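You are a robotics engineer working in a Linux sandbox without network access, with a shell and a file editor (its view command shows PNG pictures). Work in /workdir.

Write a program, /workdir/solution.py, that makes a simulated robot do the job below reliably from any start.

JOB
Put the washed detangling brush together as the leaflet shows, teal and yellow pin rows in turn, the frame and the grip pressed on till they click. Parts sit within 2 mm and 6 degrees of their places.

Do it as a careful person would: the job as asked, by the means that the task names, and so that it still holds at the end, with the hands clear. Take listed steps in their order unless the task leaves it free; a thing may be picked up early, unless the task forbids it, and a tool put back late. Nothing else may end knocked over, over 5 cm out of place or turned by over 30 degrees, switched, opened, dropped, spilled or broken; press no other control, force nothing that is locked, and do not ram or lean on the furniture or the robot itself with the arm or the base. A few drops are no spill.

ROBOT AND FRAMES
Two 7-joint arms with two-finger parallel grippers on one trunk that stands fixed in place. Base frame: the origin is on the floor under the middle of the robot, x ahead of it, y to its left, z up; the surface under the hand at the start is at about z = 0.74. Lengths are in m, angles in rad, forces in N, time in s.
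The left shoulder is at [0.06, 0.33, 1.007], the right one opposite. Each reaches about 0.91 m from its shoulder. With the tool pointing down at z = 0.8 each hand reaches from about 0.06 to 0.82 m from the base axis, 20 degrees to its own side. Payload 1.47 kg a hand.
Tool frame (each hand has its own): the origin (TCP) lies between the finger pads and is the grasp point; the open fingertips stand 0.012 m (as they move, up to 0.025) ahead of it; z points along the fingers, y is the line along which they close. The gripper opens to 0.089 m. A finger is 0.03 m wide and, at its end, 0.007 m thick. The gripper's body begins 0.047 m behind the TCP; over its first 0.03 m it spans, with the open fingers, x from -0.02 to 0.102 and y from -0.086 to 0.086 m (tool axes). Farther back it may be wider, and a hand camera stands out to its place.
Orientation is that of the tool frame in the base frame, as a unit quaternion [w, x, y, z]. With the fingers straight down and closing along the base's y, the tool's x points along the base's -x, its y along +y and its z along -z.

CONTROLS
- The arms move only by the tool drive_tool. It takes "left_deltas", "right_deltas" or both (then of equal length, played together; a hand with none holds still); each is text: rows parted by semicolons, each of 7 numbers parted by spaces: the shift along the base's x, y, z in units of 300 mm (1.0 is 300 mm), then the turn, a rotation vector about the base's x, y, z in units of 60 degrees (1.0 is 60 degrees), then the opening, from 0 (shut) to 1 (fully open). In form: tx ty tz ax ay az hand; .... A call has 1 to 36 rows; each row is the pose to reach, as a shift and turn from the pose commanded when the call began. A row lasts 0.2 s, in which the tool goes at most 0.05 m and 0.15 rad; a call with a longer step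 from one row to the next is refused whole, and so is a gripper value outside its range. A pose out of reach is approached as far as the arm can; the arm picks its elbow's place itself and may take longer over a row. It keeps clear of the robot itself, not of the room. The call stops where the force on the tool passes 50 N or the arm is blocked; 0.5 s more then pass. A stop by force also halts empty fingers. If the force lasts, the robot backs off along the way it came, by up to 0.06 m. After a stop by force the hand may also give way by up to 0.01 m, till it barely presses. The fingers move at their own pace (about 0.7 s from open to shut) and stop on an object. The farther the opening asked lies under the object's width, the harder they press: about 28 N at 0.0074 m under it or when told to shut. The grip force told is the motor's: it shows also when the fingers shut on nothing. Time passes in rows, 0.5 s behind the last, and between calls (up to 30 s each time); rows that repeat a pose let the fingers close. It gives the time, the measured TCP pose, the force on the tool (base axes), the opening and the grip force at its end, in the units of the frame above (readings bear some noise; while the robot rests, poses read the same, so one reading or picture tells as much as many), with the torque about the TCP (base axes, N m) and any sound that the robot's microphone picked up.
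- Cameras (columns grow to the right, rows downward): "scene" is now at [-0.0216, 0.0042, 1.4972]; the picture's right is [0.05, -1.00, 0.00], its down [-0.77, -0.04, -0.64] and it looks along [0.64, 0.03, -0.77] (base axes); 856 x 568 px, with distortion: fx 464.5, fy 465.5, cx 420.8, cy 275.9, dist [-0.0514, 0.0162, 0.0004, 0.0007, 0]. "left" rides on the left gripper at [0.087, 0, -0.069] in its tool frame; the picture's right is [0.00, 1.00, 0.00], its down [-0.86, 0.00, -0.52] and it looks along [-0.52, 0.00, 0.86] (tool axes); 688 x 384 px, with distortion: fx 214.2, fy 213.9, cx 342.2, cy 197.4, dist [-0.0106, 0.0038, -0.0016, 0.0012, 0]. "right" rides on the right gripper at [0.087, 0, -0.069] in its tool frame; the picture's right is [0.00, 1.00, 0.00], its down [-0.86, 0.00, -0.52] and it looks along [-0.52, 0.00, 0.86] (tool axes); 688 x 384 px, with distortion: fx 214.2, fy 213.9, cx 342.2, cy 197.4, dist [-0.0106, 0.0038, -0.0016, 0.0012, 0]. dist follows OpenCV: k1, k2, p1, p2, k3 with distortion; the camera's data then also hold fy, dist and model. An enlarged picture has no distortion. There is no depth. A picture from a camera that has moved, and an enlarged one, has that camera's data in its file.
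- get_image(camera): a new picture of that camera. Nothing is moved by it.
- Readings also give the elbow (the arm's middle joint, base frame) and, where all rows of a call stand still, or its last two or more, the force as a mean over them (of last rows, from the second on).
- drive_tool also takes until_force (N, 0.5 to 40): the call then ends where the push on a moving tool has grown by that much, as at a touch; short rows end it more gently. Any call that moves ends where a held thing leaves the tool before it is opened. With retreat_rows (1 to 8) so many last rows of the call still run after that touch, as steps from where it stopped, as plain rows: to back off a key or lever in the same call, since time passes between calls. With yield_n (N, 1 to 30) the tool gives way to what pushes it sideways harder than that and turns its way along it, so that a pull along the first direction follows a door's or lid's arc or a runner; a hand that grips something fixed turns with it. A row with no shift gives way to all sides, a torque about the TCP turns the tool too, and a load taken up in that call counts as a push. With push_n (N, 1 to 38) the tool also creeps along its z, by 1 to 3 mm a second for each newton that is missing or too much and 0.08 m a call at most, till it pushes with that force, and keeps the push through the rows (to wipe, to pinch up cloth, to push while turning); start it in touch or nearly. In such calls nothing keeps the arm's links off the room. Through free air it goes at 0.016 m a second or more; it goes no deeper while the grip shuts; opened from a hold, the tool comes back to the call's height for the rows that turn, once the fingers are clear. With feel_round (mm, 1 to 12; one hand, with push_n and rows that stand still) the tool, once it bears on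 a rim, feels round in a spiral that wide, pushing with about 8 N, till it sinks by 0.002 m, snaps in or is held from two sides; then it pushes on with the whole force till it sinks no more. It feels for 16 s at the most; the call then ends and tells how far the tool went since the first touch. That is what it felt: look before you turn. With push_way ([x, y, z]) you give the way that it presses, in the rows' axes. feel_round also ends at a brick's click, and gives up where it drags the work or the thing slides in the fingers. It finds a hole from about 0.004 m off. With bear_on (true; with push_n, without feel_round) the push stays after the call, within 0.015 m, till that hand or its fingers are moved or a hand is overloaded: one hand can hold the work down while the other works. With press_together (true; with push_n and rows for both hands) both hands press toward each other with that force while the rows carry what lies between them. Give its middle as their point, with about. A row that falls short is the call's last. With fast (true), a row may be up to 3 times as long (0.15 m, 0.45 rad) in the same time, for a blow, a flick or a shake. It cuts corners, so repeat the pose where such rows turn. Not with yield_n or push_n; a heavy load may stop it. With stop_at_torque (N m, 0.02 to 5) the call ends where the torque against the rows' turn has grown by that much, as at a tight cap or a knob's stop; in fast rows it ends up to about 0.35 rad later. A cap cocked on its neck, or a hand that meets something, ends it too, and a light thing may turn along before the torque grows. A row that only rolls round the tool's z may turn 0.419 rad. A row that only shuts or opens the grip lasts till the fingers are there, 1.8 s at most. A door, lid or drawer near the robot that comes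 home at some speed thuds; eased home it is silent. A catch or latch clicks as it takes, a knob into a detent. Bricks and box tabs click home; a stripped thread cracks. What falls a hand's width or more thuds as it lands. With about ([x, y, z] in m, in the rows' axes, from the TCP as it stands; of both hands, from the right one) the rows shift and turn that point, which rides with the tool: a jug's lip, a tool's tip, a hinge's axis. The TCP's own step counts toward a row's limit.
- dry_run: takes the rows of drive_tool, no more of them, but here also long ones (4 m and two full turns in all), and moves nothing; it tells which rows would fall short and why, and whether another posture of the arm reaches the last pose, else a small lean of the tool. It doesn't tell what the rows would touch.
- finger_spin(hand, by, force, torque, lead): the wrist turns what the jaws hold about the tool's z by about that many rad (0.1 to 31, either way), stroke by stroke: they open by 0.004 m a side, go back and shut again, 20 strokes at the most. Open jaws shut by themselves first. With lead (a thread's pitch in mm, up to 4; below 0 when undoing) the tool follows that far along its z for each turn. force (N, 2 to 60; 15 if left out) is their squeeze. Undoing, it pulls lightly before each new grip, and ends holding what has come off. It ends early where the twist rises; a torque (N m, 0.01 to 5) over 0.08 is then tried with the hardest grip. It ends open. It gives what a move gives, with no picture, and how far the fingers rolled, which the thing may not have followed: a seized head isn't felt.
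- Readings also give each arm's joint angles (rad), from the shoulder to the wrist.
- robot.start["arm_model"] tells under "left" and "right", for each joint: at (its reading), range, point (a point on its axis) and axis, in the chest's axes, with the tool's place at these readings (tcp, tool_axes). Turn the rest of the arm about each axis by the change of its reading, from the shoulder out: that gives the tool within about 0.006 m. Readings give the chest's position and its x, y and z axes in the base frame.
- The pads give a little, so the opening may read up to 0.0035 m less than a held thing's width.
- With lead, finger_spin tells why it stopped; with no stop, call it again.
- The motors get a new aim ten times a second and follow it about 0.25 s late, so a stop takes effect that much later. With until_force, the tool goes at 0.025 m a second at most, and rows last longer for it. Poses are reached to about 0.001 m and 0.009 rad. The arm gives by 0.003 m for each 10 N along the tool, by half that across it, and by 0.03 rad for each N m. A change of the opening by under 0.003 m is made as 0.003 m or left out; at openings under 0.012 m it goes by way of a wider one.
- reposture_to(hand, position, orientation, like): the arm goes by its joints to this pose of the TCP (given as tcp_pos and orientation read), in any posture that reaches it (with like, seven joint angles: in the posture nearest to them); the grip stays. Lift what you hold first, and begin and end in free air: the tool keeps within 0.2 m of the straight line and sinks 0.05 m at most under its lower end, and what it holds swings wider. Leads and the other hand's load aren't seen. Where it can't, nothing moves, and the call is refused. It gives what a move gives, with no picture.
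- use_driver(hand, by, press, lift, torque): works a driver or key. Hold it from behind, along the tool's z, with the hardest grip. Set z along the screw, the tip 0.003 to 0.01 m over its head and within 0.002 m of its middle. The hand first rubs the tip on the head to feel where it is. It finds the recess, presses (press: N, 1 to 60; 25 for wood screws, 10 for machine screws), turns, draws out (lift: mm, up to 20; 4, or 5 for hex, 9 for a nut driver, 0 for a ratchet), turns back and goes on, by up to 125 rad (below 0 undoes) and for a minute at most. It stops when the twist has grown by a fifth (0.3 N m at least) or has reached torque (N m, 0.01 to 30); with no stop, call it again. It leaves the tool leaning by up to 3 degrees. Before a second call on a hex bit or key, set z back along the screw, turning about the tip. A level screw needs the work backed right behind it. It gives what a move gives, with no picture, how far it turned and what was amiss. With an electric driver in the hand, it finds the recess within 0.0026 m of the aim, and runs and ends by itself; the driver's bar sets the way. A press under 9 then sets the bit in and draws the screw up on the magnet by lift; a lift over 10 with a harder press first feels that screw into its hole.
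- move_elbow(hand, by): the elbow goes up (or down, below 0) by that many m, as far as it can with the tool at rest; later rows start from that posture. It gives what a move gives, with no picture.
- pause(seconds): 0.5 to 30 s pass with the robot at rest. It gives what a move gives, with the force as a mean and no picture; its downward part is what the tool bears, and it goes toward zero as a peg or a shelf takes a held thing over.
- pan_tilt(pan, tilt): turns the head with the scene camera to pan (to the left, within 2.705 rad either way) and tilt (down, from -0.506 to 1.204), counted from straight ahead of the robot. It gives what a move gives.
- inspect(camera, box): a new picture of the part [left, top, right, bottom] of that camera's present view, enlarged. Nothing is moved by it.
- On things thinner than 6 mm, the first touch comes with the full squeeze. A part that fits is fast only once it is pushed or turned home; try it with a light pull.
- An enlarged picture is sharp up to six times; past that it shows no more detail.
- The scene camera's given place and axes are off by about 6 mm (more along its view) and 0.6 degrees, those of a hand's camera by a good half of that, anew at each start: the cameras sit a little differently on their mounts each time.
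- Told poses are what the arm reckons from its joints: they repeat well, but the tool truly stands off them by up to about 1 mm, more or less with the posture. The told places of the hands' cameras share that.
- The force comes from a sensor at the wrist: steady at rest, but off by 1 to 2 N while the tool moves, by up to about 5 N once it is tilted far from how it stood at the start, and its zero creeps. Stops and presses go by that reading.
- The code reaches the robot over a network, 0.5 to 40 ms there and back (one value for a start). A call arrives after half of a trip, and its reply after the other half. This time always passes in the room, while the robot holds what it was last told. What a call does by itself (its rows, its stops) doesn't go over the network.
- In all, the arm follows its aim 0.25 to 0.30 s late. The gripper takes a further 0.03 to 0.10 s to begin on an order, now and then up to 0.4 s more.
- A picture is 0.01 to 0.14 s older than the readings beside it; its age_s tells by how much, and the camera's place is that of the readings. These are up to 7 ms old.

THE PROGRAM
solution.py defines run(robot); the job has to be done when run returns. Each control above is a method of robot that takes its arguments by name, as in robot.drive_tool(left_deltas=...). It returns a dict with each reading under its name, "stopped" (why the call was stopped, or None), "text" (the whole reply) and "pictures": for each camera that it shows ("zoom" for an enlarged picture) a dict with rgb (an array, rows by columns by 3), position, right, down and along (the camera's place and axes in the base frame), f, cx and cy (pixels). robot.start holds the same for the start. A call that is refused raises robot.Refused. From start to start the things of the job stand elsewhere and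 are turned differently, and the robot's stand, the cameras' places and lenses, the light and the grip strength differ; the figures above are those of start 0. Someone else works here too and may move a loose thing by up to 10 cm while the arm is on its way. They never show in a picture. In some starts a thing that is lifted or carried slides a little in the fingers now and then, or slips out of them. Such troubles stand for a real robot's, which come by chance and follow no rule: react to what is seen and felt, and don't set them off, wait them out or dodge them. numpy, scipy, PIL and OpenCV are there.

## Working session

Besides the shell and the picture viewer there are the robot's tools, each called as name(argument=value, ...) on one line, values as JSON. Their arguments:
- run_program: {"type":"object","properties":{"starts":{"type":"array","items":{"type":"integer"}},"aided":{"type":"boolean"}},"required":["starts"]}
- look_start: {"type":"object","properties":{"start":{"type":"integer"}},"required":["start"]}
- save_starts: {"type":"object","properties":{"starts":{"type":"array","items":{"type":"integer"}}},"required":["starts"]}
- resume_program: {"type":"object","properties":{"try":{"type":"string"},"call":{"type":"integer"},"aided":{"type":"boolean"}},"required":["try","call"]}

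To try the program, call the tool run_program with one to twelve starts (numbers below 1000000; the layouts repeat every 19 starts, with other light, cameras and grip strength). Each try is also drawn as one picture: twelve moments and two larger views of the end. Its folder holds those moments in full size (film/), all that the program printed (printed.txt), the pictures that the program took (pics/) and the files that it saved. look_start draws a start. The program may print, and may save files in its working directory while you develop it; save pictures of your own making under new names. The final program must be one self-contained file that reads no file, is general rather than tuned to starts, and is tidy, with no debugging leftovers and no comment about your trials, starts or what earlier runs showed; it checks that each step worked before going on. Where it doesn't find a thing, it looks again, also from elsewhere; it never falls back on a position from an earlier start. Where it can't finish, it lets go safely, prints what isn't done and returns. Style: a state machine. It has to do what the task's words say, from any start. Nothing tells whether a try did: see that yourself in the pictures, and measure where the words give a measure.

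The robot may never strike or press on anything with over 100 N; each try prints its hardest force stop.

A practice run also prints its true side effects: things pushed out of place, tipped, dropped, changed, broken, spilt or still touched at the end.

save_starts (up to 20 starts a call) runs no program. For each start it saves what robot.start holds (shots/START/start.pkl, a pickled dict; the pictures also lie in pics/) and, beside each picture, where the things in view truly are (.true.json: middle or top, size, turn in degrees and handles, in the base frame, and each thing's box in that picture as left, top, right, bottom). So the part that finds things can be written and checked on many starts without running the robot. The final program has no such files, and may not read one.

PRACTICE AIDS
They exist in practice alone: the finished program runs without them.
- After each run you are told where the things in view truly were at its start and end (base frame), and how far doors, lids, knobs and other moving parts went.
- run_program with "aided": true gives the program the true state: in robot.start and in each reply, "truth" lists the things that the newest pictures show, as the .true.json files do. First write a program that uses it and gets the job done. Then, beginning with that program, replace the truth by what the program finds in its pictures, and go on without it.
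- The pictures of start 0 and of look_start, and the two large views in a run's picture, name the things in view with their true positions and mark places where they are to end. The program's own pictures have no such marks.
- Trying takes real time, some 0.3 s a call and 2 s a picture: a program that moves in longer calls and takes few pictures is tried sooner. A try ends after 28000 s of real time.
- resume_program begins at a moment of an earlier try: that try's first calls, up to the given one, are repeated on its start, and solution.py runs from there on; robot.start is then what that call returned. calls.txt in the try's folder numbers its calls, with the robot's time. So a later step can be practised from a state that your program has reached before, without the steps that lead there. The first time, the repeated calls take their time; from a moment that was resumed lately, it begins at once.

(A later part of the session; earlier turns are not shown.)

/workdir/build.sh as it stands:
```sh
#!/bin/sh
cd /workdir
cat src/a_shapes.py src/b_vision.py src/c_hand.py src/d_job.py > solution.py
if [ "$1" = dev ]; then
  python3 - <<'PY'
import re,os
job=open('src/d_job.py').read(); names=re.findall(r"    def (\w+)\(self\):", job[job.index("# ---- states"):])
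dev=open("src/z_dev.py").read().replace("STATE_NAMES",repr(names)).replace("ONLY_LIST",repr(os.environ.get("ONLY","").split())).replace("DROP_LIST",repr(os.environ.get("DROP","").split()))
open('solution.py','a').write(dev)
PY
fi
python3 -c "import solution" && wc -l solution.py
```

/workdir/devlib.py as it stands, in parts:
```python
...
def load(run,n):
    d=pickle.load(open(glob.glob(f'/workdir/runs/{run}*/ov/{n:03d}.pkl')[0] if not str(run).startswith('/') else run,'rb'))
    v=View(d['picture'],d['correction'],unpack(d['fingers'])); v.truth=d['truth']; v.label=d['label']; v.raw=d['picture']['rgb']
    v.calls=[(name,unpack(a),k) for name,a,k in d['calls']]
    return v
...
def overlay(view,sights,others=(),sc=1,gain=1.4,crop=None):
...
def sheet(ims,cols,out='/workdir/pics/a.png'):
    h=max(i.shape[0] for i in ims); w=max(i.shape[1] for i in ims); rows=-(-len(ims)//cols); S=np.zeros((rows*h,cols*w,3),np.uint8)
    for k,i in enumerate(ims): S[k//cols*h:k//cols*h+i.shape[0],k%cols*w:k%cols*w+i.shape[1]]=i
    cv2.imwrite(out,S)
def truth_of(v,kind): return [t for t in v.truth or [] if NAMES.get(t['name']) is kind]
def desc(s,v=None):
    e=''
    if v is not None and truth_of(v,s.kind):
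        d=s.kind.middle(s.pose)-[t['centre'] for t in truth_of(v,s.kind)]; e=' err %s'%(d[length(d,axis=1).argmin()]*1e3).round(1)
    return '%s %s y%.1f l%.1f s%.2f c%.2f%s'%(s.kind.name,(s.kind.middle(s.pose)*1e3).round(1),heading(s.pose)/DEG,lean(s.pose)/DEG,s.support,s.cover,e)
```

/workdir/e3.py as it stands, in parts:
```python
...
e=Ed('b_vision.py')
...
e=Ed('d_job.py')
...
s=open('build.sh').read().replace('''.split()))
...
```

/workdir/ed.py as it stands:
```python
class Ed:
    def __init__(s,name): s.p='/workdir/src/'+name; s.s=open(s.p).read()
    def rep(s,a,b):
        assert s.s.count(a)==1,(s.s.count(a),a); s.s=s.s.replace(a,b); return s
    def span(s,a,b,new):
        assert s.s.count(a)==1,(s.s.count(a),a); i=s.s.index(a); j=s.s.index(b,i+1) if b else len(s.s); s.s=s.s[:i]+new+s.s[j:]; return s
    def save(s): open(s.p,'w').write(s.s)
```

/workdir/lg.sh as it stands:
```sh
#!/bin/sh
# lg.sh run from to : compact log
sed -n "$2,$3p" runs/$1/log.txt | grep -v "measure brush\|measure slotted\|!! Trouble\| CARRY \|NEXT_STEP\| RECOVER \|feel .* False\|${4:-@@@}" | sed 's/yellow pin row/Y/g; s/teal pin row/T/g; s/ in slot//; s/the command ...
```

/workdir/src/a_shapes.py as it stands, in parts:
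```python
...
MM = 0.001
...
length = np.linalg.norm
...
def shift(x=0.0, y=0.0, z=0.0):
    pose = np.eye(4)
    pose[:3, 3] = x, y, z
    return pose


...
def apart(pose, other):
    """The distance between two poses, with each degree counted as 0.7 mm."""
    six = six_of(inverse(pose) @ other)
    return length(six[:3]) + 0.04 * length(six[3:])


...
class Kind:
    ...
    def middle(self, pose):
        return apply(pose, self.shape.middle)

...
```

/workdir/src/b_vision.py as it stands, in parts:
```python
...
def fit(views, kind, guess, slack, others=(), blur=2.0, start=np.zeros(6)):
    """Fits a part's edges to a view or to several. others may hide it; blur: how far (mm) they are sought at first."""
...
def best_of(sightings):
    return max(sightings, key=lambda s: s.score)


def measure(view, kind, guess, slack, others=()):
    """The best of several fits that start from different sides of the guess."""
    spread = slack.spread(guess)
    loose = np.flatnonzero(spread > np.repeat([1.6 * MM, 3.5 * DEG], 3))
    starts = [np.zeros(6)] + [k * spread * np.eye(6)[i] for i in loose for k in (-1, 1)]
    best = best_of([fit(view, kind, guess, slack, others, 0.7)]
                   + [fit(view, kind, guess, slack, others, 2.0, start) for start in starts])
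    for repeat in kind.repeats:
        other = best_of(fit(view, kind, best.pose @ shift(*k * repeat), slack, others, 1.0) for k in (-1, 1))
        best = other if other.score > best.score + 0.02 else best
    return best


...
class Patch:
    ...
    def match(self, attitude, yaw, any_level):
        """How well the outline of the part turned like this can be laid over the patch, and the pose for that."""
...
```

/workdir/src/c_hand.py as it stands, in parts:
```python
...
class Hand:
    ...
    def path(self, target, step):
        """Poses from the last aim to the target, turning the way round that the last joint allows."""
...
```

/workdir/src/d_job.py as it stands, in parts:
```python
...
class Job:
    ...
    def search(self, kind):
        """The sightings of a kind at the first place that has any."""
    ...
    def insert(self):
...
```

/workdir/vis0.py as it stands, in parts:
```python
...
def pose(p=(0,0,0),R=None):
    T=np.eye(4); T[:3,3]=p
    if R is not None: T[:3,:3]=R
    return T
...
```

```bash
cd /workdir && cat > /tmp/t.py <<'E'
import sys; sys.path.insert(0,'/workdir')
from devlib import *
v=load('/workdir/runs/029_start49/ov/073.pkl',73)
name,a,k=v.calls[2]; kind,guess,slack,others=a
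s0=fit(v,kind,guess,slack,others,0.7); s1=fit(v,kind,guess,slack,others,2.0); s=measure(v,*a)
for q in (s0,s1,s): print(desc(q,v))
sheet([overlay(v,[q],others) for q in (s0,s)],2)
E
python3 /tmp/t.py; grep -h "measure brush back" runs/02[89]*/log.txt | python3 -c "
import sys,re
n=0
for l in sys.stdin:
    m=re.search(r's(\S+) c(\S+) err \[\s*(\S+)\s+(\S+)\s+(\S+)\s*\]',l); n+=1
    if m and 'BAD' not in l and max(abs(float(m[3])),abs(float(m[4])))>3.5: print(l.strip()[:110])
print(n)"
```

```text
brush back [415.7  52.9 747.5] y90.1 l0.1 s0.69 c0.94 err [ 0.7 -0.1 -0.5]
brush back [415.7  52.9 747.5] y90.1 l0.1 s0.69 c0.94 err [ 0.7 -0.1 -0.5]
brush back [415.6  59.6 746.3] y90.0 l0.9 s0.69 c1.00 err [ 0.6  6.6 -1.7]
v9 measure brush back [554.5  56.1 747.5] y9.2 l0.3 s0.63 c1.00 err [-4.5 -1.9 -0.5] tilt 0
v12 measure brush back [441.4  59.4 746.5] y90.2 l0.8 s0.70 c1.00 err [-5.6  1.4 -1.5] tilt 0
v13 measure brush back [442.   59.6 746.7] y90.3 l0.2 s0.77 c1.00 err [-5.   1.6 -1.3] tilt 0
v14 measure brush back [444.   53.6 746.7] y90.6 l0.4 s0.67 c1.00 err [-3.  -4.4 -1.3] tilt 0
v15 measure brush back [443.5  53.8 747. ] y90.6 l0.4 s0.71 c1.00 err [-3.5 -4.2 -1. ] tilt 0
v109 measure brush back [447.5  66.9 745.4] y89.7 l0.3 s0.66 c0.81 err [-1.5  4.9 -2.6] tilt 0
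v5 measure brush back [617.4 190.5 743.3] y161.3 l0.2 s0.79 c1.00 err [-4.6  1.5 -4.7] tilt 0
v8 measure brush back [442.8  54.6 742. ] y89.6 l0.6 s0.79 c1.00 err [-4.2  3.6 -6. ] tilt 0
v9 measure brush back [443.3  53.6 743. ] y89.7 l0.1 s0.83 c1.00 err [-3.7  2.6 -5. ] tilt 0
v10 measure brush back [443.2  48.  743.1] y89.9 l0.3 s0.73 c1.00 err [-3.8 -3.  -4.9] tilt 0
v11 measure brush back [442.8  48.3 742.6] y89.9 l0.1 s0.75 c1.00 err [-4.2 -2.7 -5.4] tilt 0
v13 measure brush back [444.9  54.7 747.7] y90.2 l0.2 s0.80 c1.00 err [-2.1  3.7 -0.3] tilt 0
v14 measure brush back [442.9  51.3 747.2] y90.4 l0.4 s0.71 c1.00 err [-4.1  0.3 -0.8] tilt 0
v15 measure brush back [442.4  50.5 746.8] y90.4 l0.3 s0.83 c1.00 err [-4.6 -0.5 -1.2] tilt 0
v5 measure brush back [661.1  65.7 744.9] y28.7 l0.3 s0.69 c1.00 err [-3.9 -1.3 -3.1] tilt 0
v6 measure brush back [447.5  59.5 744.2] y90.1 l0.4 s0.71 c1.00 err [ 1.5  4.5 -3.8] tilt 0
v7 measure brush back [447.7  59.  744.9] y90.0 l0.6 s0.81 c1.00 err [ 1.7  4.  -3.1] tilt 0
v8 measure brush back [441.7  57.9 743.9] y89.9 l0.7 s0.79 c1.00 err [-4.3  2.9 -4.1] tilt 0
v9 measure brush back [442.2  57.9 744.3] y90.0 l0.5 s0.82 c1.00 err [-3.8  2.9 -3.7] tilt 0
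v12 measure brush back [442.   50.3 745.5] y90.7 l0.2 s0.65 c0.94 err [-4.  -4.7 -2.5] tilt 0
v13 measure brush back [442.7  50.7 745.9] y90.7 l0.4 s0.74 c0.97 err [-3.3 -4.3 -2.1] tilt 0
v14 measure brush back [450.4  53.1 745.7] y90.7 l0.2 s0.71 c1.00 err [ 4.4 -1.9 -2.3] tilt 0
v15 measure brush back [449.7  52.7 745.7] y90.9 l0.2 s0.84 c1.00 err [ 3.7 -2.3 -2.3] tilt 0
v16 measure brush back [448.2  60.9 746. ] y90.5 l0.3 s0.72 c1.00 err [ 2.2  5.9 -2. ] tilt 0
v17 measure brush back [448.2  60.6 746.3] y90.5 l0.2 s0.84 c1.00 err [ 2.2  5.6 -1.7] tilt 0
v5 measure brush back [601.3 168.  752.5] y163.1 l0.8 s0.78 c1.00 err [ 6.3 -3.   4.5] tilt 0
v6 measure brush back [385.3  55.1 751.5] y89.9 l0.6 s0.72 c1.00 err [-5.7 -3.9  3.5] tilt 0
v7 measure brush back [385.2  55.1 752.4] y89.8 l0.9 s0.81 c1.00 err [-5.8 -3.9  4.4] tilt 0
v8 measure brush back [395.6  52.1 751.5] y89.8 l0.8 s0.63 c1.00 err [ 4.6 -6.9  3.5] tilt 0
v9 measure brush back [395.3  52.9 751.6] y89.8 l0.7 s0.81 c1.00 err [ 4.3 -6.1  3.6] tilt 0
v10 measure brush back [398.1  62.7 751.8] y89.8 l0.1 s0.68 c1.00 err [7.1 3.7 3.8] tilt 0
v11 measure brush back [397.   62.5 752.1] y90.0 l0.5 s0.80 c1.00 err [6.  3.5 4.1] tilt 0
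v14 measure brush back [394.6  59.6 743.6] y90.1 l0.6 s0.71 c1.00 err [ 3.6  0.6 -4.4] tilt 0
v14 measure brush back [443.8  55.9 744.2] y89.9 l0.1 s0.82 c0.99 err [-2.2  3.9 -3.8] tilt 0
v77 measure brush back [447.1  57.9 745.1] y89.7 l0.3 s0.68 c0.79 err [-0.9  4.9 -2.9] tilt 0
v12 measure brush back [421.6  61.5 743.3] y89.6 l0.1 s0.67 c1.00 err [-0.4  6.5 -4.7] tilt 0
v13 measure brush back [421.9  61.5 743.3] y89.5 l0.1 s0.80 c1.00 err [-0.1  6.5 -4.7] tilt 0
v14 measure brush back [415.4  53.7 743. ] y89.6 l0.6 s0.75 c1.00 err [-6.6 -1.3 -5. ] tilt 0
v15 measure brush back [415.3  53.4 743.1] y89.6 l0.2 s0.86 c1.00 err [-6.7 -1.6 -4.9] tilt 0
v16 measure brush back [423.5  47.3 742.7] y89.3 l0.3 s0.74 c1.00 err [ 1.5 -7.7 -5.3] tilt 0
v17 measure brush back [423.8  47.1 743.3] y89.3 l0.2 s0.86 c1.00 err [ 1.8 -7.9 -4.7] tilt 0
v5 measure brush back [634.7  79.7 752.6] y51.6 l0.0 s0.68 c1.00 err [3.7 4.7 4.6] tilt 0
v6 measure brush back [410.5  79.6 752.1] y90.2 l0.3 s0.71 c1.00 err [-4.5 -4.4  4.1] tilt 0
v7 measure brush back [410.2  79.1 752.6] y90.1 l0.4 s0.79 c1.00 err [-4.8 -4.9  4.6] tilt 0
v8 measure brush back [418.6  80.1 751.9] y90.0 l0.5 s0.76 c1.00 err [ 3.6 -3.9  3.9] tilt 0
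v9 measure brush back [419.4  80.1 752.5] y90.0 l0.2 s0.85 c1.00 err [ 4.4 -3.9  4.5] tilt 0
v10 measure brush back [418.3  88.6 752.1] y90.2 l0.6 s0.72 c1.00 err [3.3 4.6 4.1] tilt 0
v11 measure brush back [418.5  88.7 752.2] y90.2 l0.2 s0.82 c1.00 err [3.5 4.7 4.2] tilt 0
v83 measure brush back [416.   91.6 746.1] y89.8 l0.1 s0.67 c0.81 err [-1.   4.6 -0.9] tilt 0
v5 measure brush back [694.1 228.9 751.4] y106.6 l0.2 s0.83 c1.00 err [ 1.1 -4.1  3.4] tilt 0
v9 measure brush back [408.3  52.3 751.5] y89.9 l0.3 s0.82 c1.00 err [ 2.3 -3.7  3.5] tilt 0
v12 measure brush back [410.5  58.8 743.4] y89.9 l0.0 s0.59 c1.00 err [ 4.5  2.8 -4.6] tilt 0
v13 measure brush back [410.3  58.8 743.9] y89.8 l0.4 s0.74 c0.99 err [ 4.3  2.8 -4.1] tilt 0
v14 measure brush back [402.4  61.2 743.7] y89.9 l0.4 s0.67 c1.00 err [-3.6  5.2 -4.3] tilt 0
v15 measure brush back [402.2  60.9 744.3] y90.0 l0.2 s0.77 c0.99 err [-3.8  4.9 -3.7] tilt 0
v16 measure brush back [400.6  52.6 743.1] y89.5 l0.1 s0.64 c1.00 err [-5.4 -3.4 -4.9] tilt 0
v17 measure brush back [401.3  52.3 743.5] y89.6 l0.3 s0.85 c1.00 err [-4.7 -3.7 -4.5] tilt 0
v6 measure brush back [409.4  51.  747.8] y90.2 l0.2 s0.68 c1.00 err [-3.6 -0.  -0.2] tilt 0
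v7 measure brush back [409.1  50.9 748.3] y90.1 l0.2 s0.78 c0.99 err [-3.9 -0.1  0.3] tilt 0
v8 measure brush back [414.5  46.1 747.3] y90.0 l0.3 s0.64 c0.99 err [ 1.5 -4.9 -0.7] tilt 0
v9 measure brush back [414.3  46.1 747.8] y90.0 l0.2 s0.72 c0.99 err [ 1.3 -4.9 -0.2] tilt 0
v10 measure brush back [419.4  51.5 747.2] y90.1 l0.2 s0.68 c1.00 err [ 6.4  0.5 -0.8] tilt 0
v11 measure brush back [419.2  51.  747.5] y90.2 l0.3 s0.75 c1.00 err [ 6.2 -0.  -0.5] tilt 0
v73 measure brush back [415.6  59.6 746.3] y90.0 l0.9 s0.69 c1.00 err [ 0.6  6.6 -1.7] tilt 0
390
```

View /workdir/pics/a.png

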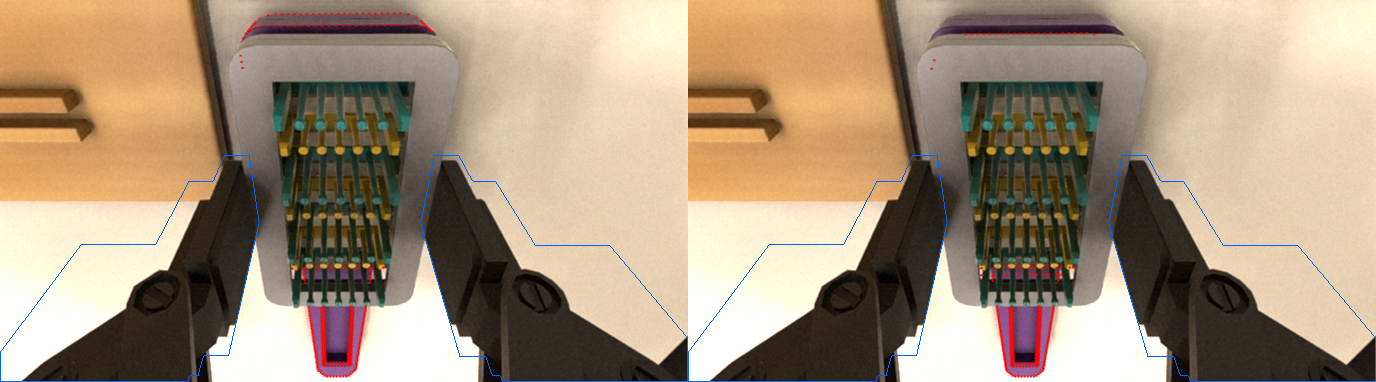

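```bash
cd /workdir && python3 - <<'E'
import re,glob,numpy as np
n=0
for f in sorted(glob.glob('runs/02[3-9]_*/log.txt')):
    st=None; E=[]
    for l in open(f):
        m=re.match(r'\s*\d+ c\d+ (\w+) \[(.*)\] try',l)
        if m:
            if st and st[0]=='ALIGN' and len(E)==2:
                n+=1
                if np.abs(E[0][1]-E[1][1]).max()>2 or np.abs(E[1][1]).max()>3.5: print(f[5:16],st[1][:14],E)
            if st and st[0]=='CHECK' and any(np.abs(e[1]).max()>3.5 for e in E): print(f[5:16],'CHECK',st[1][:14],E,'->',m[1])
            st=(m[1],m[2]); E=[]
        m=re.search(r'v(\d+) measure (brush back|slotted pad).*s(\S+) c(\S+) err \[\s*(\S+)\s+(\S+)\s+(\S+)\s*\]',l)
        if m and st and not (m[2]=='slotted pad' and 'pad' in st[1]): E.append((m[1],np.array([float(m[5]),float(m[6])])))
print(n)
E
```

```text
028_start22 CHECK frame pressed  [('109', array([-1.5,  4.9])), ('110', array([-0.4, -0.5]))] -> PRESS
028_start22 grip pressed i [('144', array([-1.8,  3.3])), ('145', array([-1.3, -0.4]))]
029_start43 CHECK frame pressed  [('77', array([-0.9,  4.9])), ('78', array([-0.1,  0.4]))] -> PRESS
029_start45 CHECK frame pressed  [('83', array([-1. ,  4.6])), ('84', array([-0.5, -0.5]))] -> PRESS
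029_start49 frame pressed  [('72', array([ 0.8, -0.6])), ('73', array([0.6, 6.6]))]
194
```

```bash
cd /workdir && cat > t23.py <<'E'
from devlib import *
def job(f):
    d=pickle.load(open(f,'rb'))
    if not any(c[0]=='measure' and c[1][0][1] in (0,1,4) for c in d['calls']): return []
    v=load(f,0); out=[]
    for name,a,k in v.calls:
        if name!='measure' or not len(a[0].repeats) or not truth_of(v,a[0]): continue
        kind,guess,slack=a[:3]; others=a[3] if len(a)>3 else ()
        reps,kind.repeats=kind.repeats,[]
        best=measure(v,kind,guess,slack,others); kind.repeats=reps
        err=lambda s:length((kind.middle(s.pose)-truth_of(v,kind)[0]['centre'])[:2])*1e3
        for r in reps:
            o=best_of(fit(v,kind,best.pose@shift(*k*r),slack,others,1.0) for k in (-1,1))
            if o.score>best.score+0.01 and apart(o.pose,best.pose)>2*MM:
                out.append('%s %s %s %s %.2f->%.2f err %.1f->%.1f'%(f[14:25],f[-7:-4],v.label[:14],kind.name[-5:],best.score,o.score,err(best),err(o))); best=o
    return out
from multiprocessing import Pool
F=sorted(sum([glob.glob('/workdir/runs/%s*/ov/*.pkl'%r) for r in ('024','028','029')],[])+sorted(glob.glob('/workdir/runs/027_start39/ov/*.pkl'))[:25])
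with Pool(2) as p:
    for o in p.imap(job,F,8):
        for l in o: print(l,flush=True)
E
timeout 560 python3 t23.py
```

```text
024_start20 060 check frame pr  back 0.42->0.49 err 1.3->6.4
024_start20 061 check frame pr  back 0.43->0.48 err 1.6->3.8
024_start20 095 find grip pres  back 0.32->0.37 err 1.7->5.0
024_start21 077 check grip pre  back 0.42->0.48 err 1.0->4.5
024_start23 005 pick brush bac  back 0.53->0.68 err 8.5->5.0
024_start23 074 pick frame pre frame 0.53->0.82 err 9.8->0.7
024_start23 075 align frame pr frame 0.59->0.85 err 8.7->1.2
024_start23 075 align frame pr frame 0.59->0.85 err 8.8->1.2
024_start23 076 align frame pr frame 0.51->0.80 err 9.9->1.0
024_start23 076 align frame pr frame 0.53->0.64 err 7.0->4.0
024_start23 077 align frame pr frame 0.57->0.84 err 10.9->1.2
024_start23 077 align frame pr frame 0.57->0.84 err 9.4->1.2
024_start23 078 align frame pr frame 0.53->0.79 err 9.4->0.6
024_start23 078 align frame pr frame 0.54->0.79 err 9.3->0.6
024_start23 087 check frame pr  back 0.52->0.53 err 0.4->6.0
024_start23 088 check frame pr  back 0.36->0.37 err 1.0->6.1
024_start24 041 check frame pr  back 0.45->0.54 err 0.5->5.8
024_start26 041 pick frame pre frame 0.53->0.80 err 9.9->0.2
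024_start26 042 align frame pr frame 0.50->0.77 err 9.7->0.8
024_start26 042 align frame pr frame 0.50->0.77 err 9.7->0.9
024_start26 043 align frame pr frame 0.48->0.79 err 9.3->0.8
024_start26 043 align frame pr frame 0.56->0.79 err 7.9->0.8
024_start26 044 align frame pr frame 0.55->0.79 err 9.4->0.5
024_start26 044 align frame pr frame 0.55->0.79 err 9.3->0.5
024_start26 045 align frame pr frame 0.50->0.75 err 9.4->0.7
024_start26 045 align frame pr frame 0.53->0.56 err 5.3->5.2
024_start26 054 check frame pr  back 0.40->0.44 err 0.4->6.3
027_start39 010 calibrate brus  back 0.66->0.84 err 7.3->7.2
027_start39 020 calibrate brus  back 0.66->0.84 err 7.9->8.2
028_start22 109 check frame pr  back 0.52->0.54 err 1.1->5.1
028_start22 126 find grip pres  back 0.02->0.04 err 25.3->28.0
028_start22 131 find grip pres  back 0.03->0.05 err 24.1->20.7
028_start22 141 align grip pre  back 0.01->0.02 err 27.2->22.4
028_start22 141 align grip pre  back 0.02->0.05 err 22.4->23.0
028_start22 144 align grip pre  back 0.25->0.42 err 12.9->3.8
028_start36 098 check frame pr  back 0.45->0.47 err 0.6->4.5
028_start39 010 calibrate brus  back 0.57->0.68 err 7.1->8.0
028_start39 081 check frame pr  back 0.53->0.54 err 0.4->4.9
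029_start43 077 check frame pr  back 0.50->0.54 err 1.6->5.0
029_start45 083 check frame pr  back 0.49->0.55 err 0.5->4.7
029_start46 074 check frame pr  back 0.56->0.57 err 1.9->7.0
029_start49 073 align frame pr  back 0.65->0.69 err 0.7->6.6
029_start49 074 align frame pr  back 0.39->0.75 err 5.2->0.7
```

```bash
cd /workdir && python3 - <<'E'
from ed import Ed
Ed('b_vision.py').rep("best = other if other.score > best.score + 0.02 else best","best = other if other.score > best.score + 0.1 else best").save()
E
grep -n "best.score + 0.1" src/b_vision.py; ONLY="back pad frame grip" DROP="pad frame grip" ./build.sh dev
```

```text
255:        best = other if other.score > best.score + 0.1 else best
1897 solution.py
```

run_program(starts=[50,51,53,56], aided=true)

```text
start 50: the program ran to its end; ended at 487 s after 287 calls; force stops 0; side effects: none; picture: runs/030_start50/film.png
truly, at the start (base frame, m): brush back middle [0.73, 0.143, 0.748], turned 134.0 degrees; slotted pad middle [0.553, 0.41, 0.753], turned -159.0 degrees; long pin row middle [0.605, -0.023, 0.763], turned -92.0 degrees; short pin row middle [0.705, -0.027, 0.76], turned -92.0 degrees; long pin row middle [0.603, -0.078, 0.763], turned -92.0 degrees; short pin row middle [0.703, -0.082, 0.76], turned -92.0 degrees; long pin row middle [0.601, -0.133, 0.763], turned -92.0 degrees; short pin row middle [0.7, -0.137, 0.76], turned -92.0 degrees; long pin row middle [0.598, -0.188, 0.763], turned -92.0 degrees; grey frame middle [0.718, 0.475, 0.759], turned -85.0 degrees; handle grip middle [0.8, 0.558, 0.755], turned 129.0 degrees; parts board middle [0.691, -0.116, 0.747], turned -92.0 degrees; parts board middle [0.705, 0.504, 0.747], turned -85.0 degrees
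truly, at the end (base frame, m): brush back middle [0.451, 0.055, 0.747], turned 89.0 degrees; slotted pad middle [0.451, 0.001, 0.753], turned 89.0 degrees; long pin row middle [0.605, -0.023, 0.763], turned -92.0 degrees; short pin row middle [0.705, -0.027, 0.76], turned -92.0 degrees; long pin row middle [0.603, -0.078, 0.763], turned -92.0 degrees; short pin row middle [0.703, -0.082, 0.76], turned -92.0 degrees; long pin row middle [0.601, -0.133, 0.763], turned -92.0 degrees; short pin row middle [0.7, -0.137, 0.76], turned -92.0 degrees; long pin row middle [0.598, -0.188, 0.763], turned -92.0 degrees; grey frame middle [0.451, 0.001, 0.76], turned 89.0 degrees; handle grip middle [0.452, 0.114, 0.756], turned -91.0 degrees; parts board middle [0.708, 0.503, 0.747], turned -85.0 degrees

start 51: the program ran to its end; ended at 457 s after 275 calls; force stops 0; side effects: none; picture: runs/030_start51/film.png
truly, at the start (base frame, m): brush back middle [0.562, 0.255, 0.748], turned 9.0 degrees; slotted pad middle [0.481, 0.442, 0.753], turned -63.0 degrees; long pin row middle [0.497, 0.016, 0.763], turned -92.0 degrees; short pin row middle [0.597, 0.013, 0.76], turned -92.0 degrees; long pin row middle [0.495, -0.039, 0.763], turned -92.0 degrees; short pin row middle [0.595, -0.042, 0.76], turned -92.0 degrees; long pin row middle [0.494, -0.094, 0.763], turned -92.0 degrees; short pin row middle [0.594, -0.097, 0.76], turned -92.0 degrees; long pin row middle [0.492, -0.149, 0.763], turned -92.0 degrees; grey frame middle [0.61, 0.496, 0.759], turned -94.0 degrees; handle grip middle [0.689, 0.458, 0.755], turned -162.0 degrees; parts board middle [0.584, -0.077, 0.747], turned -92.0 degrees; parts board middle [0.602, 0.526, 0.747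], turned -94.0 degrees
truly, at the end (base frame, m): brush back middle [0.379, 0.056, 0.747], turned 90.0 degrees; slotted pad middle [0.379, 0.003, 0.753], turned -91.0 degrees; long pin row middle [0.497, 0.016, 0.763], turned -92.0 degrees; short pin row middle [0.597, 0.013, 0.76], turned -92.0 degrees; long pin row middle [0.495, -0.039, 0.763], turned -92.0 degrees; short pin row middle [0.595, -0.042, 0.76], turned -92.0 degrees; long pin row middle [0.494, -0.094, 0.763], turned -92.0 degrees; short pin row middle [0.594, -0.097, 0.76], turned -92.0 degrees; long pin row middle [0.492, -0.149, 0.763], turned -92.0 degrees; grey frame middle [0.379, 0.003, 0.76], turned 89.0 degrees; handle grip middle [0.38, 0.116, 0.756], turned 90.0 degrees; parts board middle [0.602, 0.526, 0.747], turned -94.0 degrees

start 53: the program ran to its end; ended at 632 s after 359 calls; force stops 0; side effects: none; picture: runs/030_start53/film.png
truly, at the start (base frame, m): brush back middle [0.654, 0.232, 0.748], turned 120.0 degrees; slotted pad middle [0.393, 0.447, 0.745], turned -93.0 degrees; long pin row middle [0.551, 0.051, 0.763], turned -98.0 degrees; short pin row middle [0.65, 0.037, 0.76], turned -98.0 degrees; long pin row middle [0.543, -0.003, 0.763], turned -98.0 degrees; short pin row middle [0.642, -0.017, 0.76], turned -98.0 degrees; long pin row middle [0.536, -0.058, 0.763], turned -98.0 degrees; short pin row middle [0.635, -0.072, 0.76], turned -98.0 degrees; long pin row middle [0.528, -0.112, 0.763], turned -98.0 degrees; grey frame middle [0.661, 0.541, 0.759], turned -80.0 degrees; handle grip middle [0.767, 0.619, 0.755], turned -3.0 degrees; parts board middle [0.628, -0.05, 0.747], turned -98.0 degrees; parts board middle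 [0.646, 0.568, 0.747], turned -80.0 degrees
truly, at the end (base frame, m): brush back middle [0.431, 0.055, 0.747], turned 90.0 degrees; slotted pad middle [0.431, 0.002, 0.753], turned 90.0 degrees; long pin row middle [0.551, 0.051, 0.763], turned -98.0 degrees; short pin row middle [0.65, 0.037, 0.76], turned -98.0 degrees; long pin row middle [0.543, -0.003, 0.763], turned -98.0 degrees; short pin row middle [0.642, -0.017, 0.76], turned -98.0 degrees; long pin row middle [0.536, -0.058, 0.763], turned -98.0 degrees; short pin row middle [0.635, -0.072, 0.76], turned -98.0 degrees; long pin row middle [0.528, -0.112, 0.763], turned -98.0 degrees; grey frame middle [0.43, 0.002, 0.76], turned 89.0 degrees; handle grip middle [0.431, 0.115, 0.756], turned -90.0 degrees; parts board middle [0.646, 0.568, 0.747], turned -80.0 degrees

start 56: the program ran to its end; ended at 496 s after 295 calls; force stops 0; side effects: none; picture: runs/030_start56/film.png
truly, at the start (base frame, m): brush back middle [0.628, 0.206, 0.748], turned 179.0 degrees; slotted pad middle [0.474, 0.419, 0.752], turned -18.0 degrees; long pin row middle [0.571, 0.014, 0.763], turned -92.0 degrees; short pin row middle [0.671, 0.011, 0.76], turned -92.0 degrees; long pin row middle [0.569, -0.041, 0.763], turned -92.0 degrees; short pin row middle [0.669, -0.044, 0.76], turned -92.0 degrees; long pin row middle [0.568, -0.096, 0.763], turned -92.0 degrees; short pin row middle [0.668, -0.099, 0.76], turned -92.0 degrees; long pin row middle [0.566, -0.151, 0.763], turned -92.0 degrees; grey frame middle [0.628, 0.528, 0.759], turned -75.0 degrees; handle grip middle [0.71, 0.649, 0.755], turned -177.0 degrees; parts board middle [0.658, -0.079, 0.747], turned -92.0 degrees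; parts board middle [0.611, 0.555, 0.747], turned -75.0 degrees
truly, at the end (base frame, m): brush back middle [0.458, 0.052, 0.747], turned 89.0 degrees; slotted pad middle [0.457, -0.002, 0.753], turned -91.0 degrees; long pin row middle [0.571, 0.014, 0.763], turned -92.0 degrees; short pin row middle [0.671, 0.011, 0.76], turned -92.0 degrees; long pin row middle [0.569, -0.041, 0.763], turned -92.0 degrees; short pin row middle [0.669, -0.044, 0.76], turned -92.0 degrees; long pin row middle [0.568, -0.096, 0.763], turned -92.0 degrees; short pin row middle [0.668, -0.099, 0.76], turned -92.0 degrees; long pin row middle [0.566, -0.151, 0.763], turned -92.0 degrees; grey frame middle [0.457, -0.002, 0.76], turned 89.0 degrees; handle grip middle [0.458, 0.111, 0.756], turned -91.0 degrees; parts board middle [0.611, 0.555, 0.747], turned -75.0 degrees
```

```bash
cd /workdir && python3 seq.py 030 | cut -c1-170; ONLY="back pad row" DROP="row" ./build.sh dev
```

```text
== 030_start50 t 482 snaps 2 END todo []  ELBOW (-0.432
  pa L36 p w48 * LG p w48 al in ck
  fr L76 p w60 * LG p w60 al in ck ck
  gr L121 p w69 lay ex90 p w69 HO * LG ex89 p w69 HO al in ck ck
== 030_start51 t 452 snaps 2 END todo []  ELBOW (-0.431
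  br L1 p w60 lay SLIP LG p w60 lay cal
  pa L51 p w48 * LG p w48 al in ck
  fr L91 p w60 * LG p w60 al in ck ck
  gr L135 p w69 HO * LG ex93 p w69 HO al in ck ck
== 030_start53 t 627 snaps 2 END todo []  ELBOW (-0.431
  pa L36 p w48 * LG p w48 al in ck
  fr L75 p w60 * LG p w60 al in ck ck
  gr L120 p w16 lay ex90 p w69 HO * LG ex131 p w69 lay ex131 p w69 lay ex131 p w69 lay ex90 p w69 HO al in ck ck
== 030_start56 t 491 snaps 2 END todo []  ELBOW (-0.431
  pa L36 p w48 * LG p w48 al in ck
  fr L76 p w60 * LG p w60 al in ck ck
  gr L121 p w69 lay ex90 p w69 HO * LG ex88 p w69 HO al in ck ck
1897 solution.py
```

run_program(starts=[57,59,61,65], aided=true)

```text
start 57: the program ran to its end; ended at 1334 s after 749 calls; force stops 0; side effects: none; picture: runs/031_start57/film.png
truly, at the start (base frame, m): brush back middle [0.582, 0.053, 0.748], turned -141.0 degrees; slotted pad middle [0.479, 0.253, 0.753], turned 159.0 degrees; long pin row middle [0.524, -0.135, 0.763], turned -91.0 degrees; short pin row middle [0.624, -0.137, 0.76], turned -91.0 degrees; long pin row middle [0.523, -0.19, 0.763], turned -91.0 degrees; short pin row middle [0.623, -0.192, 0.76], turned -91.0 degrees; long pin row middle [0.522, -0.245, 0.763], turned -91.0 degrees; short pin row middle [0.621, -0.247, 0.76], turned -91.0 degrees; long pin row middle [0.52, -0.3, 0.763], turned -91.0 degrees; grey frame middle [0.585, 0.314, 0.759], turned -82.0 degrees; handle grip middle [0.729, 0.314, 0.755], turned -164.0 degrees; parts board middle [0.612, -0.227, 0.747], turned -91.0 degrees
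truly, at the end (base frame, m): brush back middle [0.412, 0.03, 0.748], turned 92.0 degrees; slotted pad middle [0.414, -0.024, 0.753], turned 92.0 degrees; long pin row middle [0.414, -0.036, 0.766], turned -88.0 degrees; short pin row middle [0.413, 0.002, 0.763], turned -88.0 degrees; long pin row middle [0.413, -0.011, 0.766], turned -88.0 degrees; short pin row middle [0.414, -0.024, 0.763], turned -88.0 degrees; long pin row middle [0.415, -0.063, 0.766], turned 92.0 degrees; short pin row middle [0.415, -0.05, 0.763], turned -88.0 degrees; long pin row middle [0.413, 0.015, 0.766], turned 92.0 degrees; grey frame middle [0.585, 0.314, 0.759], turned -82.0 degrees; handle grip middle [0.729, 0.314, 0.755], turned -164.0 degrees; parts board middle [0.57, 0.342, 0.747], turned -82.0 degrees; parts board middle [0.612, -0.227, 0.747], turned -91.0 degrees; folded teal t-shirt middle [0.453, 0.746, 0.769], turned -89.0 degrees

start 59: the program ran to its end; ended at 1187 s after 727 calls; force stops 0; side effects: none; picture: runs/031_start59/film.png
truly, at the start (base frame, m): brush back middle [0.558, 0.183, 0.748], turned -159.0 degrees; slotted pad middle [0.453, 0.478, 0.753], turned 178.0 degrees; long pin row middle [0.517, -0.043, 0.763], turned -100.0 degrees; short pin row middle [0.615, -0.06, 0.76], turned -100.0 degrees; long pin row middle [0.507, -0.097, 0.763], turned -100.0 degrees; short pin row middle [0.606, -0.114, 0.76], turned -100.0 degrees; long pin row middle [0.498, -0.151, 0.763], turned -100.0 degrees; short pin row middle [0.597, -0.168, 0.76], turned -100.0 degrees; long pin row middle [0.489, -0.206, 0.763], turned -100.0 degrees; grey frame middle [0.593, 0.403, 0.759], turned -92.0 degrees; handle grip middle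 [0.732, 0.39, 0.755], turned 116.0 degrees; parts board middle [0.59, -0.147, 0.747], turned -100.0 degrees; parts board middle [0.584, 0.434, 0.747], turned -92.0 degrees
truly, at the end (base frame, m): brush back middle [0.384, 0.07, 0.748], turned 90.0 degrees; slotted pad middle [0.384, 0.016, 0.753], turned 90.0 degrees; long pin row middle [0.385, -0.023, 0.766], turned -90.0 degrees; short pin row middle [0.384, 0.042, 0.763], turned 90.0 degrees; long pin row middle [0.384, 0.003, 0.766], turned 90.0 degrees; short pin row middle [0.384, 0.016, 0.763], turned 90.0 degrees; long pin row middle [0.384, 0.029, 0.766], turned -90.0 degrees; short pin row middle [0.385, -0.01, 0.763], turned -90.0 degrees; long pin row middle [0.384, 0.055, 0.766], turned 90.0 degrees; grey frame middle [0.593, 0.403, 0.759], turned -92.0 degrees; handle grip middle [0.732, 0.39, 0.755], turned 116.0 degrees; parts board middle [0.584, 0.434, 0.747], turned -92.0 degrees; parts board middle [0.591, -0.145, 0.747], turned -100.0 degrees

start 61: the program ran to its end; ended at 942 s after 572 calls; force stops 0; side effects: none; picture: runs/031_start61/film.png
truly, at the start (base frame, m): brush back middle [0.539, 0.06, 0.748], turned -136.0 degrees; slotted pad middle [0.494, 0.428, 0.753], turned 124.0 degrees; long pin row middle [0.503, -0.123, 0.763], turned -89.0 degrees; short pin row middle [0.603, -0.122, 0.76], turned -89.0 degrees; long pin row middle [0.504, -0.178, 0.763], turned -89.0 degrees; short pin row middle [0.604, -0.177, 0.76], turned -89.0 degrees; long pin row middle [0.504, -0.233, 0.763], turned -89.0 degrees; short pin row middle [0.604, -0.232, 0.76], turned -89.0 degrees; long pin row middle [0.505, -0.288, 0.763], turned -89.0 degrees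; grey frame middle [0.575, 0.315, 0.759], turned -106.0 degrees; handle grip middle [0.683, 0.379, 0.755], turned 138.0 degrees; parts board middle [0.594, -0.212, 0.747], turned -89.0 degrees; parts board middle [0.574, 0.347, 0.747], turned -106.0 degrees
truly, at the end (base frame, m): brush back middle [0.391, 0.063, 0.748], turned 90.0 degrees; slotted pad middle [0.392, 0.009, 0.753], turned 91.0 degrees; long pin row middle [0.392, -0.03, 0.767], turned -89.0 degrees; short pin row middle [0.392, -0.017, 0.763], turned -89.0 degrees; long pin row middle [0.392, -0.003, 0.767], turned -89.0 degrees; short pin row middle [0.392, 0.035, 0.763], turned -89.0 degrees; long pin row middle [0.392, 0.023, 0.767], turned -89.0 degrees; short pin row middle [0.391, 0.009, 0.763], turned -90.0 degrees; long pin row middle [0.391, 0.048, 0.767], turned -89.0 degrees; grey frame middle [0.575, 0.315, 0.759], turned -106.0 degrees; handle grip middle [0.683, 0.379, 0.755], turned 138.0 degrees; parts board middle [0.574, 0.347, 0.747], turned -106.0 degrees; parts board middle [0.592, -0.21, 0.747], turned -88.0 degrees

start 65: the program ran to its end; ended at 1645 s after 895 calls; force stops 0; side effects: none; picture: runs/031_start65/film.png
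truly, at the start (base frame, m): brush back middle [0.564, 0.164, 0.748], turned -138.0 degrees; slotted pad middle [0.477, 0.375, 0.753], turned -164.0 degrees; long pin row middle [0.507, -0.023, 0.763], turned -90.0 degrees; short pin row middle [0.607, -0.024, 0.76], turned -90.0 degrees; long pin row middle [0.507, -0.078, 0.763], turned -90.0 degrees; short pin row middle [0.607, -0.079, 0.76], turned -90.0 degrees; long pin row middle [0.506, -0.133, 0.763], turned -90.0 degrees; short pin row middle [0.606, -0.134, 0.76], turned -90.0 degrees; long pin row middle [0.506, -0.188, 0.763], turned -90.0 degrees; grey frame middle [0.603, 0.462, 0.759], turned -82.0 degrees; handle grip middle [0.652, 0.524, 0.755], turned -96.0 degrees; parts board middle [0.589, 0.491, 0.747], turned -82.0 degrees; parts board middle [0.597, -0.114, 0.747], turned -90.0 degrees
truly, at the end (base frame, m): brush back middle [0.389, 0.053, 0.748], turned 88.0 degrees; slotted pad middle [0.387, 0.0, 0.753], turned 88.0 degrees; long pin row middle [0.387, 0.013, 0.766], turned -92.0 degrees; short pin row middle [0.386, -0.026, 0.763], turned -91.0 degrees; long pin row middle [0.388, 0.039, 0.766], turned -92.0 degrees; short pin row middle [0.388, 0.026, 0.763], turned -92.0 degrees; long pin row middle [0.387, -0.013, 0.766], turned -92.0 degrees; short pin row middle [0.388, 0.0, 0.763], turned -92.0 degrees; long pin row middle [0.387, -0.039, 0.766], turned -91.0 degrees; grey frame middle [0.603, 0.462, 0.759], turned -82.0 degrees; handle grip middle [0.652, 0.524, 0.755], turned -96.0 degrees; parts board middle [0.589, 0.491, 0.747], turned -82.0 degrees
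```

```bash
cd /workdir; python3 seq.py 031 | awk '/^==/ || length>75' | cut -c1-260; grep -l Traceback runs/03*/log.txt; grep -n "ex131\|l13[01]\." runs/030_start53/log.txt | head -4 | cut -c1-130
```

```text
== 031_start57 t 1328 snaps 0 END todo []  ELBOW (-0.585
  te3 L138 p w5 * LG ex90 p w31 lay SLIP LG ex88 p w42 HO SLIP LG ex88 p w31 lay ex90 p w42 HO al in ck
  te7 L268 ex0 p w5 * LG ex90 p w42 HO SLIP LG ex91 p w42 HO al SLIP LG ex63 p w42 lay ex89 p w42 HO al in ck
== 031_start59 t 1182 snaps 0 END todo []  ELBOW (-0.538
  ye4 L306 p w5 * LG ex177 p w42 lay ex178 p w42 lay ex178 p w5 lay ex87 p w42 HO al in ck
  ye6 L391 p w34 ex- ex- ex- ex0 p w5 * LG ex89 p w24 lay ex87 p w42 HO al in ck
== 031_start61 t 937 snaps 0 END todo []  ELBOW (-0.616
== 031_start65 t 1640 snaps 0 END todo []  ELBOW (-0.537
  te7 L217 p w5 * LG ex90 p w31 lay ex90 p w42 HO SLIP LG ex51 p w45 lay ex90 p w42 HO SLIP LG ex90 p w42 HO al in ck
  ye2 L312 p w5 * LG ex88 p w42 HO al SLIP LG ex89 p w24 lay ex89 p w42 HO al in ck
  ye4 L390 ex0 p w5 * LG ex89 p w24 lay SLIP LG ex89 p w24 lay ex87 p w42 HO SLIP LG ex88 p w42 HO al in ck
  ye6 L472 ex- ex- ex- ex- ex1 p w5 * LG ex87 p w42 lay ex89 p w42 HO al in ck
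153:      v57 examine handle grip [426.4 109.2 757. ] y-90.0 l131.1 s0.86 c1.00 err [ 0.4 -0.8 -0. ] tilt 131
157:      v58 measure handle grip [426.1 109.2 757. ] y-89.9 l131.1 s0.82 c0.99 err [ 0.1 -0.8 -0. ] tilt 131
164:      v61 examine handle grip [430.7 280.2 748.6] y-0.1 l131.5 s0.74 c1.00 err [0.7 0.2 0.6] tilt 131
168:      v62 measure handle grip [430.5 280.1 748.9] y-0.2 l131.5 s0.94 c1.00 err [0.5 0.1 0.9] tilt 131
```

```bash
cd /workdir && grep -h ELBOW runs/02[89]_*/log.txt runs/03[01]_*/log.txt | grep -v "0\.4[0-9]" | tr '\n' ' '; echo; n=$(grep ELBOW runs/031_start61/log.txt | sed 's/.*(-0\.[0-9]*, \([0-9]*\),.*/\1/'); sed -n "$((n-3)),$((n+2))p" runs/031_start61/calls.txt | cut -c1-150; ./lg.sh 031_start65 472 490; ./lg.sh 031_start59 391 412
```

```text
ELBOW (-0.535, 3, 'find brush back ') ELBOW (-0.533, 4, 'find brush back ') ELBOW (-0.519, 3, 'find brush back ') ELBOW (-0.557, 3, 'find brush back ') ELBOW (-0.54, 3, 'find brush back ') ELBOW (-0.585, 494, 'hand_over teal p') ELBOW (-0.538, 512, 'lay_down yellow ') ELBOW (-0.616, 465, 'hand_over yellow') ELBOW (-0.537, 695, 'find yellow pin ') 
462 751.0 s drive_tool
463 752.0 s drive_tool
464 754.0 s drive_tool
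465 758.4 s drive_tool
466 760.8 s drive_tool
467 762.4 s drive_tool
 1409 c753 FIND [Y 6] try 0 R gap 88.8
 v165 detect Y: none
 v168 examine Y: none
 v170 examine Y: none
 v173 examine Y: none
 v175 examine Y: none
 v179 examine Y [607.2 -76.6 760.3] y-0.6 l1.0 s0.54 c0.90 err [0.2 -0.6 0.3] tilt 0
 1486 c810 PICK [Y 6] try 0 R gap 88.8
 grasp R upright w5 room 9.0 pitch 0 held [8. -0. 40.8] awk 0.0 way 0 hold 6.5
 v180 measure Y [607.1 -76.8 760.5] y-0.4 l0.6 s0.72 c0.97 err [0.1 -0.8 0.5] tilt 0
 >> DROP u=0.15 at [537.7 -48.5 850.3]
 1515 c822 LET_GO [Y 6] try 1 R gap 0.0
 1518 c824 FIND [Y 6] try 2 R gap 4.0
 v184 examine Y [501.5 -42.1 751. ] y174.5 l87.8 s0.73 c0.99 err [-0.5 -0.1 1. ] tilt 90
 967 c592 FIND [Y 6] try 0 L gap 88.8
 v127 detect Y [383.5 -8.9 760.1] y174.1 l1.4 s0.53 c0.94 err [-0.5 0.1 -2.9] tilt 0
 975 c597 PICK [Y 6] try 0 R gap 88.8
 grasp R other w34 room 9.0 pitch 0 held [7.9 -0.4 38.8] awk 0.0 way 84 hold 8.8
 v128 detect Y: none
 979 c600 FIND [Y 6] try 1 R gap 88.8
 v132 examine Y: none
 v134 examine Y: none
 v137 examine Y: none
 v139 examine Y [616.9 -58. 760.4] y169.4 l0.3 s0.55 c0.87 err [0.9 -0. 0.4] tilt 0
 1020 c637 PICK [Y 6] try 1 R gap 88.8
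 grasp R upright w5 room 9.0 pitch 0 held [8. 0. 40.8] awk 0.0 way 0 hold 6.5
 v140 measure Y [616.7 -58.4 760.4] y169.6 l0.4 s0.79 c0.98 err [0.7 -0.4 0.4] tilt 0
 >> DROP u=0.90 at [375.6 34.5 828.7]
 1049 c650 LET_GO [Y 6] try 2 R gap 0.0
 1052 c652 FIND [Y 6] try 3 R gap 4.0
```

```bash
cd /workdir && grep -n " c4[5-7][0-9] " runs/031_start61/log.txt | cut -c1-90; sed -n 450,468p runs/031_start61/calls.txt | tr '\n' ';'; echo; grep -n " c4[89][0-9] " runs/031_start57/log.txt | cut -c1-90;  sed -n 478,497p runs/031_start57/calls.txt | tr '\n' ';'; echo; grep -h "examine" runs/031_start61/log.txt | tail -2 | cut -c1-100; grep -c move_elbow runs/03[01]*/calls.txt | tr '\n' ' '; python3 -c "
import pickle; d=pickle.load(open('shots/0/start.pkl','rb')); m=d['arm_model']['right']; print(m['point'],m['range'])"
```

```text
313:  737 c452 CARRY [yellow pin row in slot 4] try 2 right gap 42.0
314:  737 c452 HAND_OVER [yellow pin row in slot 4] try 2 right gap 42.0
317:  758 c465 CARRY [yellow pin row in slot 4] try 2 left gap 4.5
318:  758 c465 ALIGN [yellow pin row in slot 4] try 2 left gap 4.5
327:  765 c470 INSERT [yellow pin row in slot 4] try 2 left gap 4.5
329:  772 c474 CHECK [yellow pin row in slot 4] try 2 left gap 8.0
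337:  775 c478 PRESS [yellow pin row in slot 4] try 2 left gap 88.7
338:  775 c478 NEXT_STEP [yellow pin row in slot 4] try 2 left gap 88.7
339:  775 c478 FIND [yellow pin row in slot 6] try 0 left gap 88.7
450 733.6 s drive_tool;451 735.2 s drive_tool;452 736.8 s drive_tool;453 738.0 s drive_tool;454 741.0 s drive_tool;455 741.8 s drive_tool;456 743.0 s drive_tool;457 745.0 s drive_tool;458 746.2 s drive_tool;459 746.2 s inspect;460 747.9 s drive_tool;461 750.0 s drive_tool;462 751.0 s drive_tool;463 752.0 s drive_tool;464 754.0 s drive_tool;465 758.4 s drive_tool;466 760.8 s drive_tool;467 762.4 s drive_tool;468 762.4 s inspect;
331:  890 c480 CARRY [teal pin row in slot 7] try 7 right gap 42.0
332:  890 c480 HAND_OVER [teal pin row in slot 7] try 7 right gap 42.0
335:  913 c495 CARRY [teal pin row in slot 7] try 7 left gap 4.4
336:  913 c495 ALIGN [teal pin row in slot 7] try 7 left gap 4.4
478 887.0 s drive_tool;479 888.5 s drive_tool;480 890.1 s drive_tool;481 891.4 s drive_tool;482 894.4 s drive_tool;483 895.2 s drive_tool;484 896.3 s drive_tool;485 898.3 s drive_tool;486 899.5 s drive_tool;487 899.5 s inspect;488 900.9 s drive_tool;489 903.7 s drive_tool;490 904.9 s drive_tool;491 905.8 s drive_tool;492 907.6 s drive_tool;493 911.7 s drive_tool;494 912.5 s drive_tool;495 913.2 s drive_tool;496 916.2 s drive_tool;497 917.0 s drive_tool;
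      v117 examine yellow pin row [440.9 -51.6 742.8] y178.2 l89.5 s0.75 c1.00 err [-0.1  0.4  0.8] 
      v121 examine yellow pin row [ 357.9 -167.7  742.7] y179.5 l89.2 s0.76 c1.00 err [-0.1  0.3  0.
runs/030_start50/calls.txt:0 runs/030_start51/calls.txt:0 runs/030_start53/calls.txt:0 runs/030_start56/calls.txt:0 runs/031_start57/calls.txt:2 runs/031_start59/calls.txt:1 runs/031_start61/calls.txt:2 runs/031_start65/calls.txt:1 [[0.06, -0.33, 0.0], [0.06, -0.33, 0.0], [0.0053, -0.5239, 0.2128], [0.0461, -0.5054, 0.2401], [0.325, -0.3096, 0.3248], [0.325, -0.3096, 0.3248], [0.3825, -0.2603, 0.2276]] [[-3.05433, 3.05433], [-2.02458, 2.05949], [-3.05433, 3.05433], [-0.05236, 3.15905], [-3.05433, 3.05433], [-1.65806, 3.10669], [-3.05433, 3.05433]]
```

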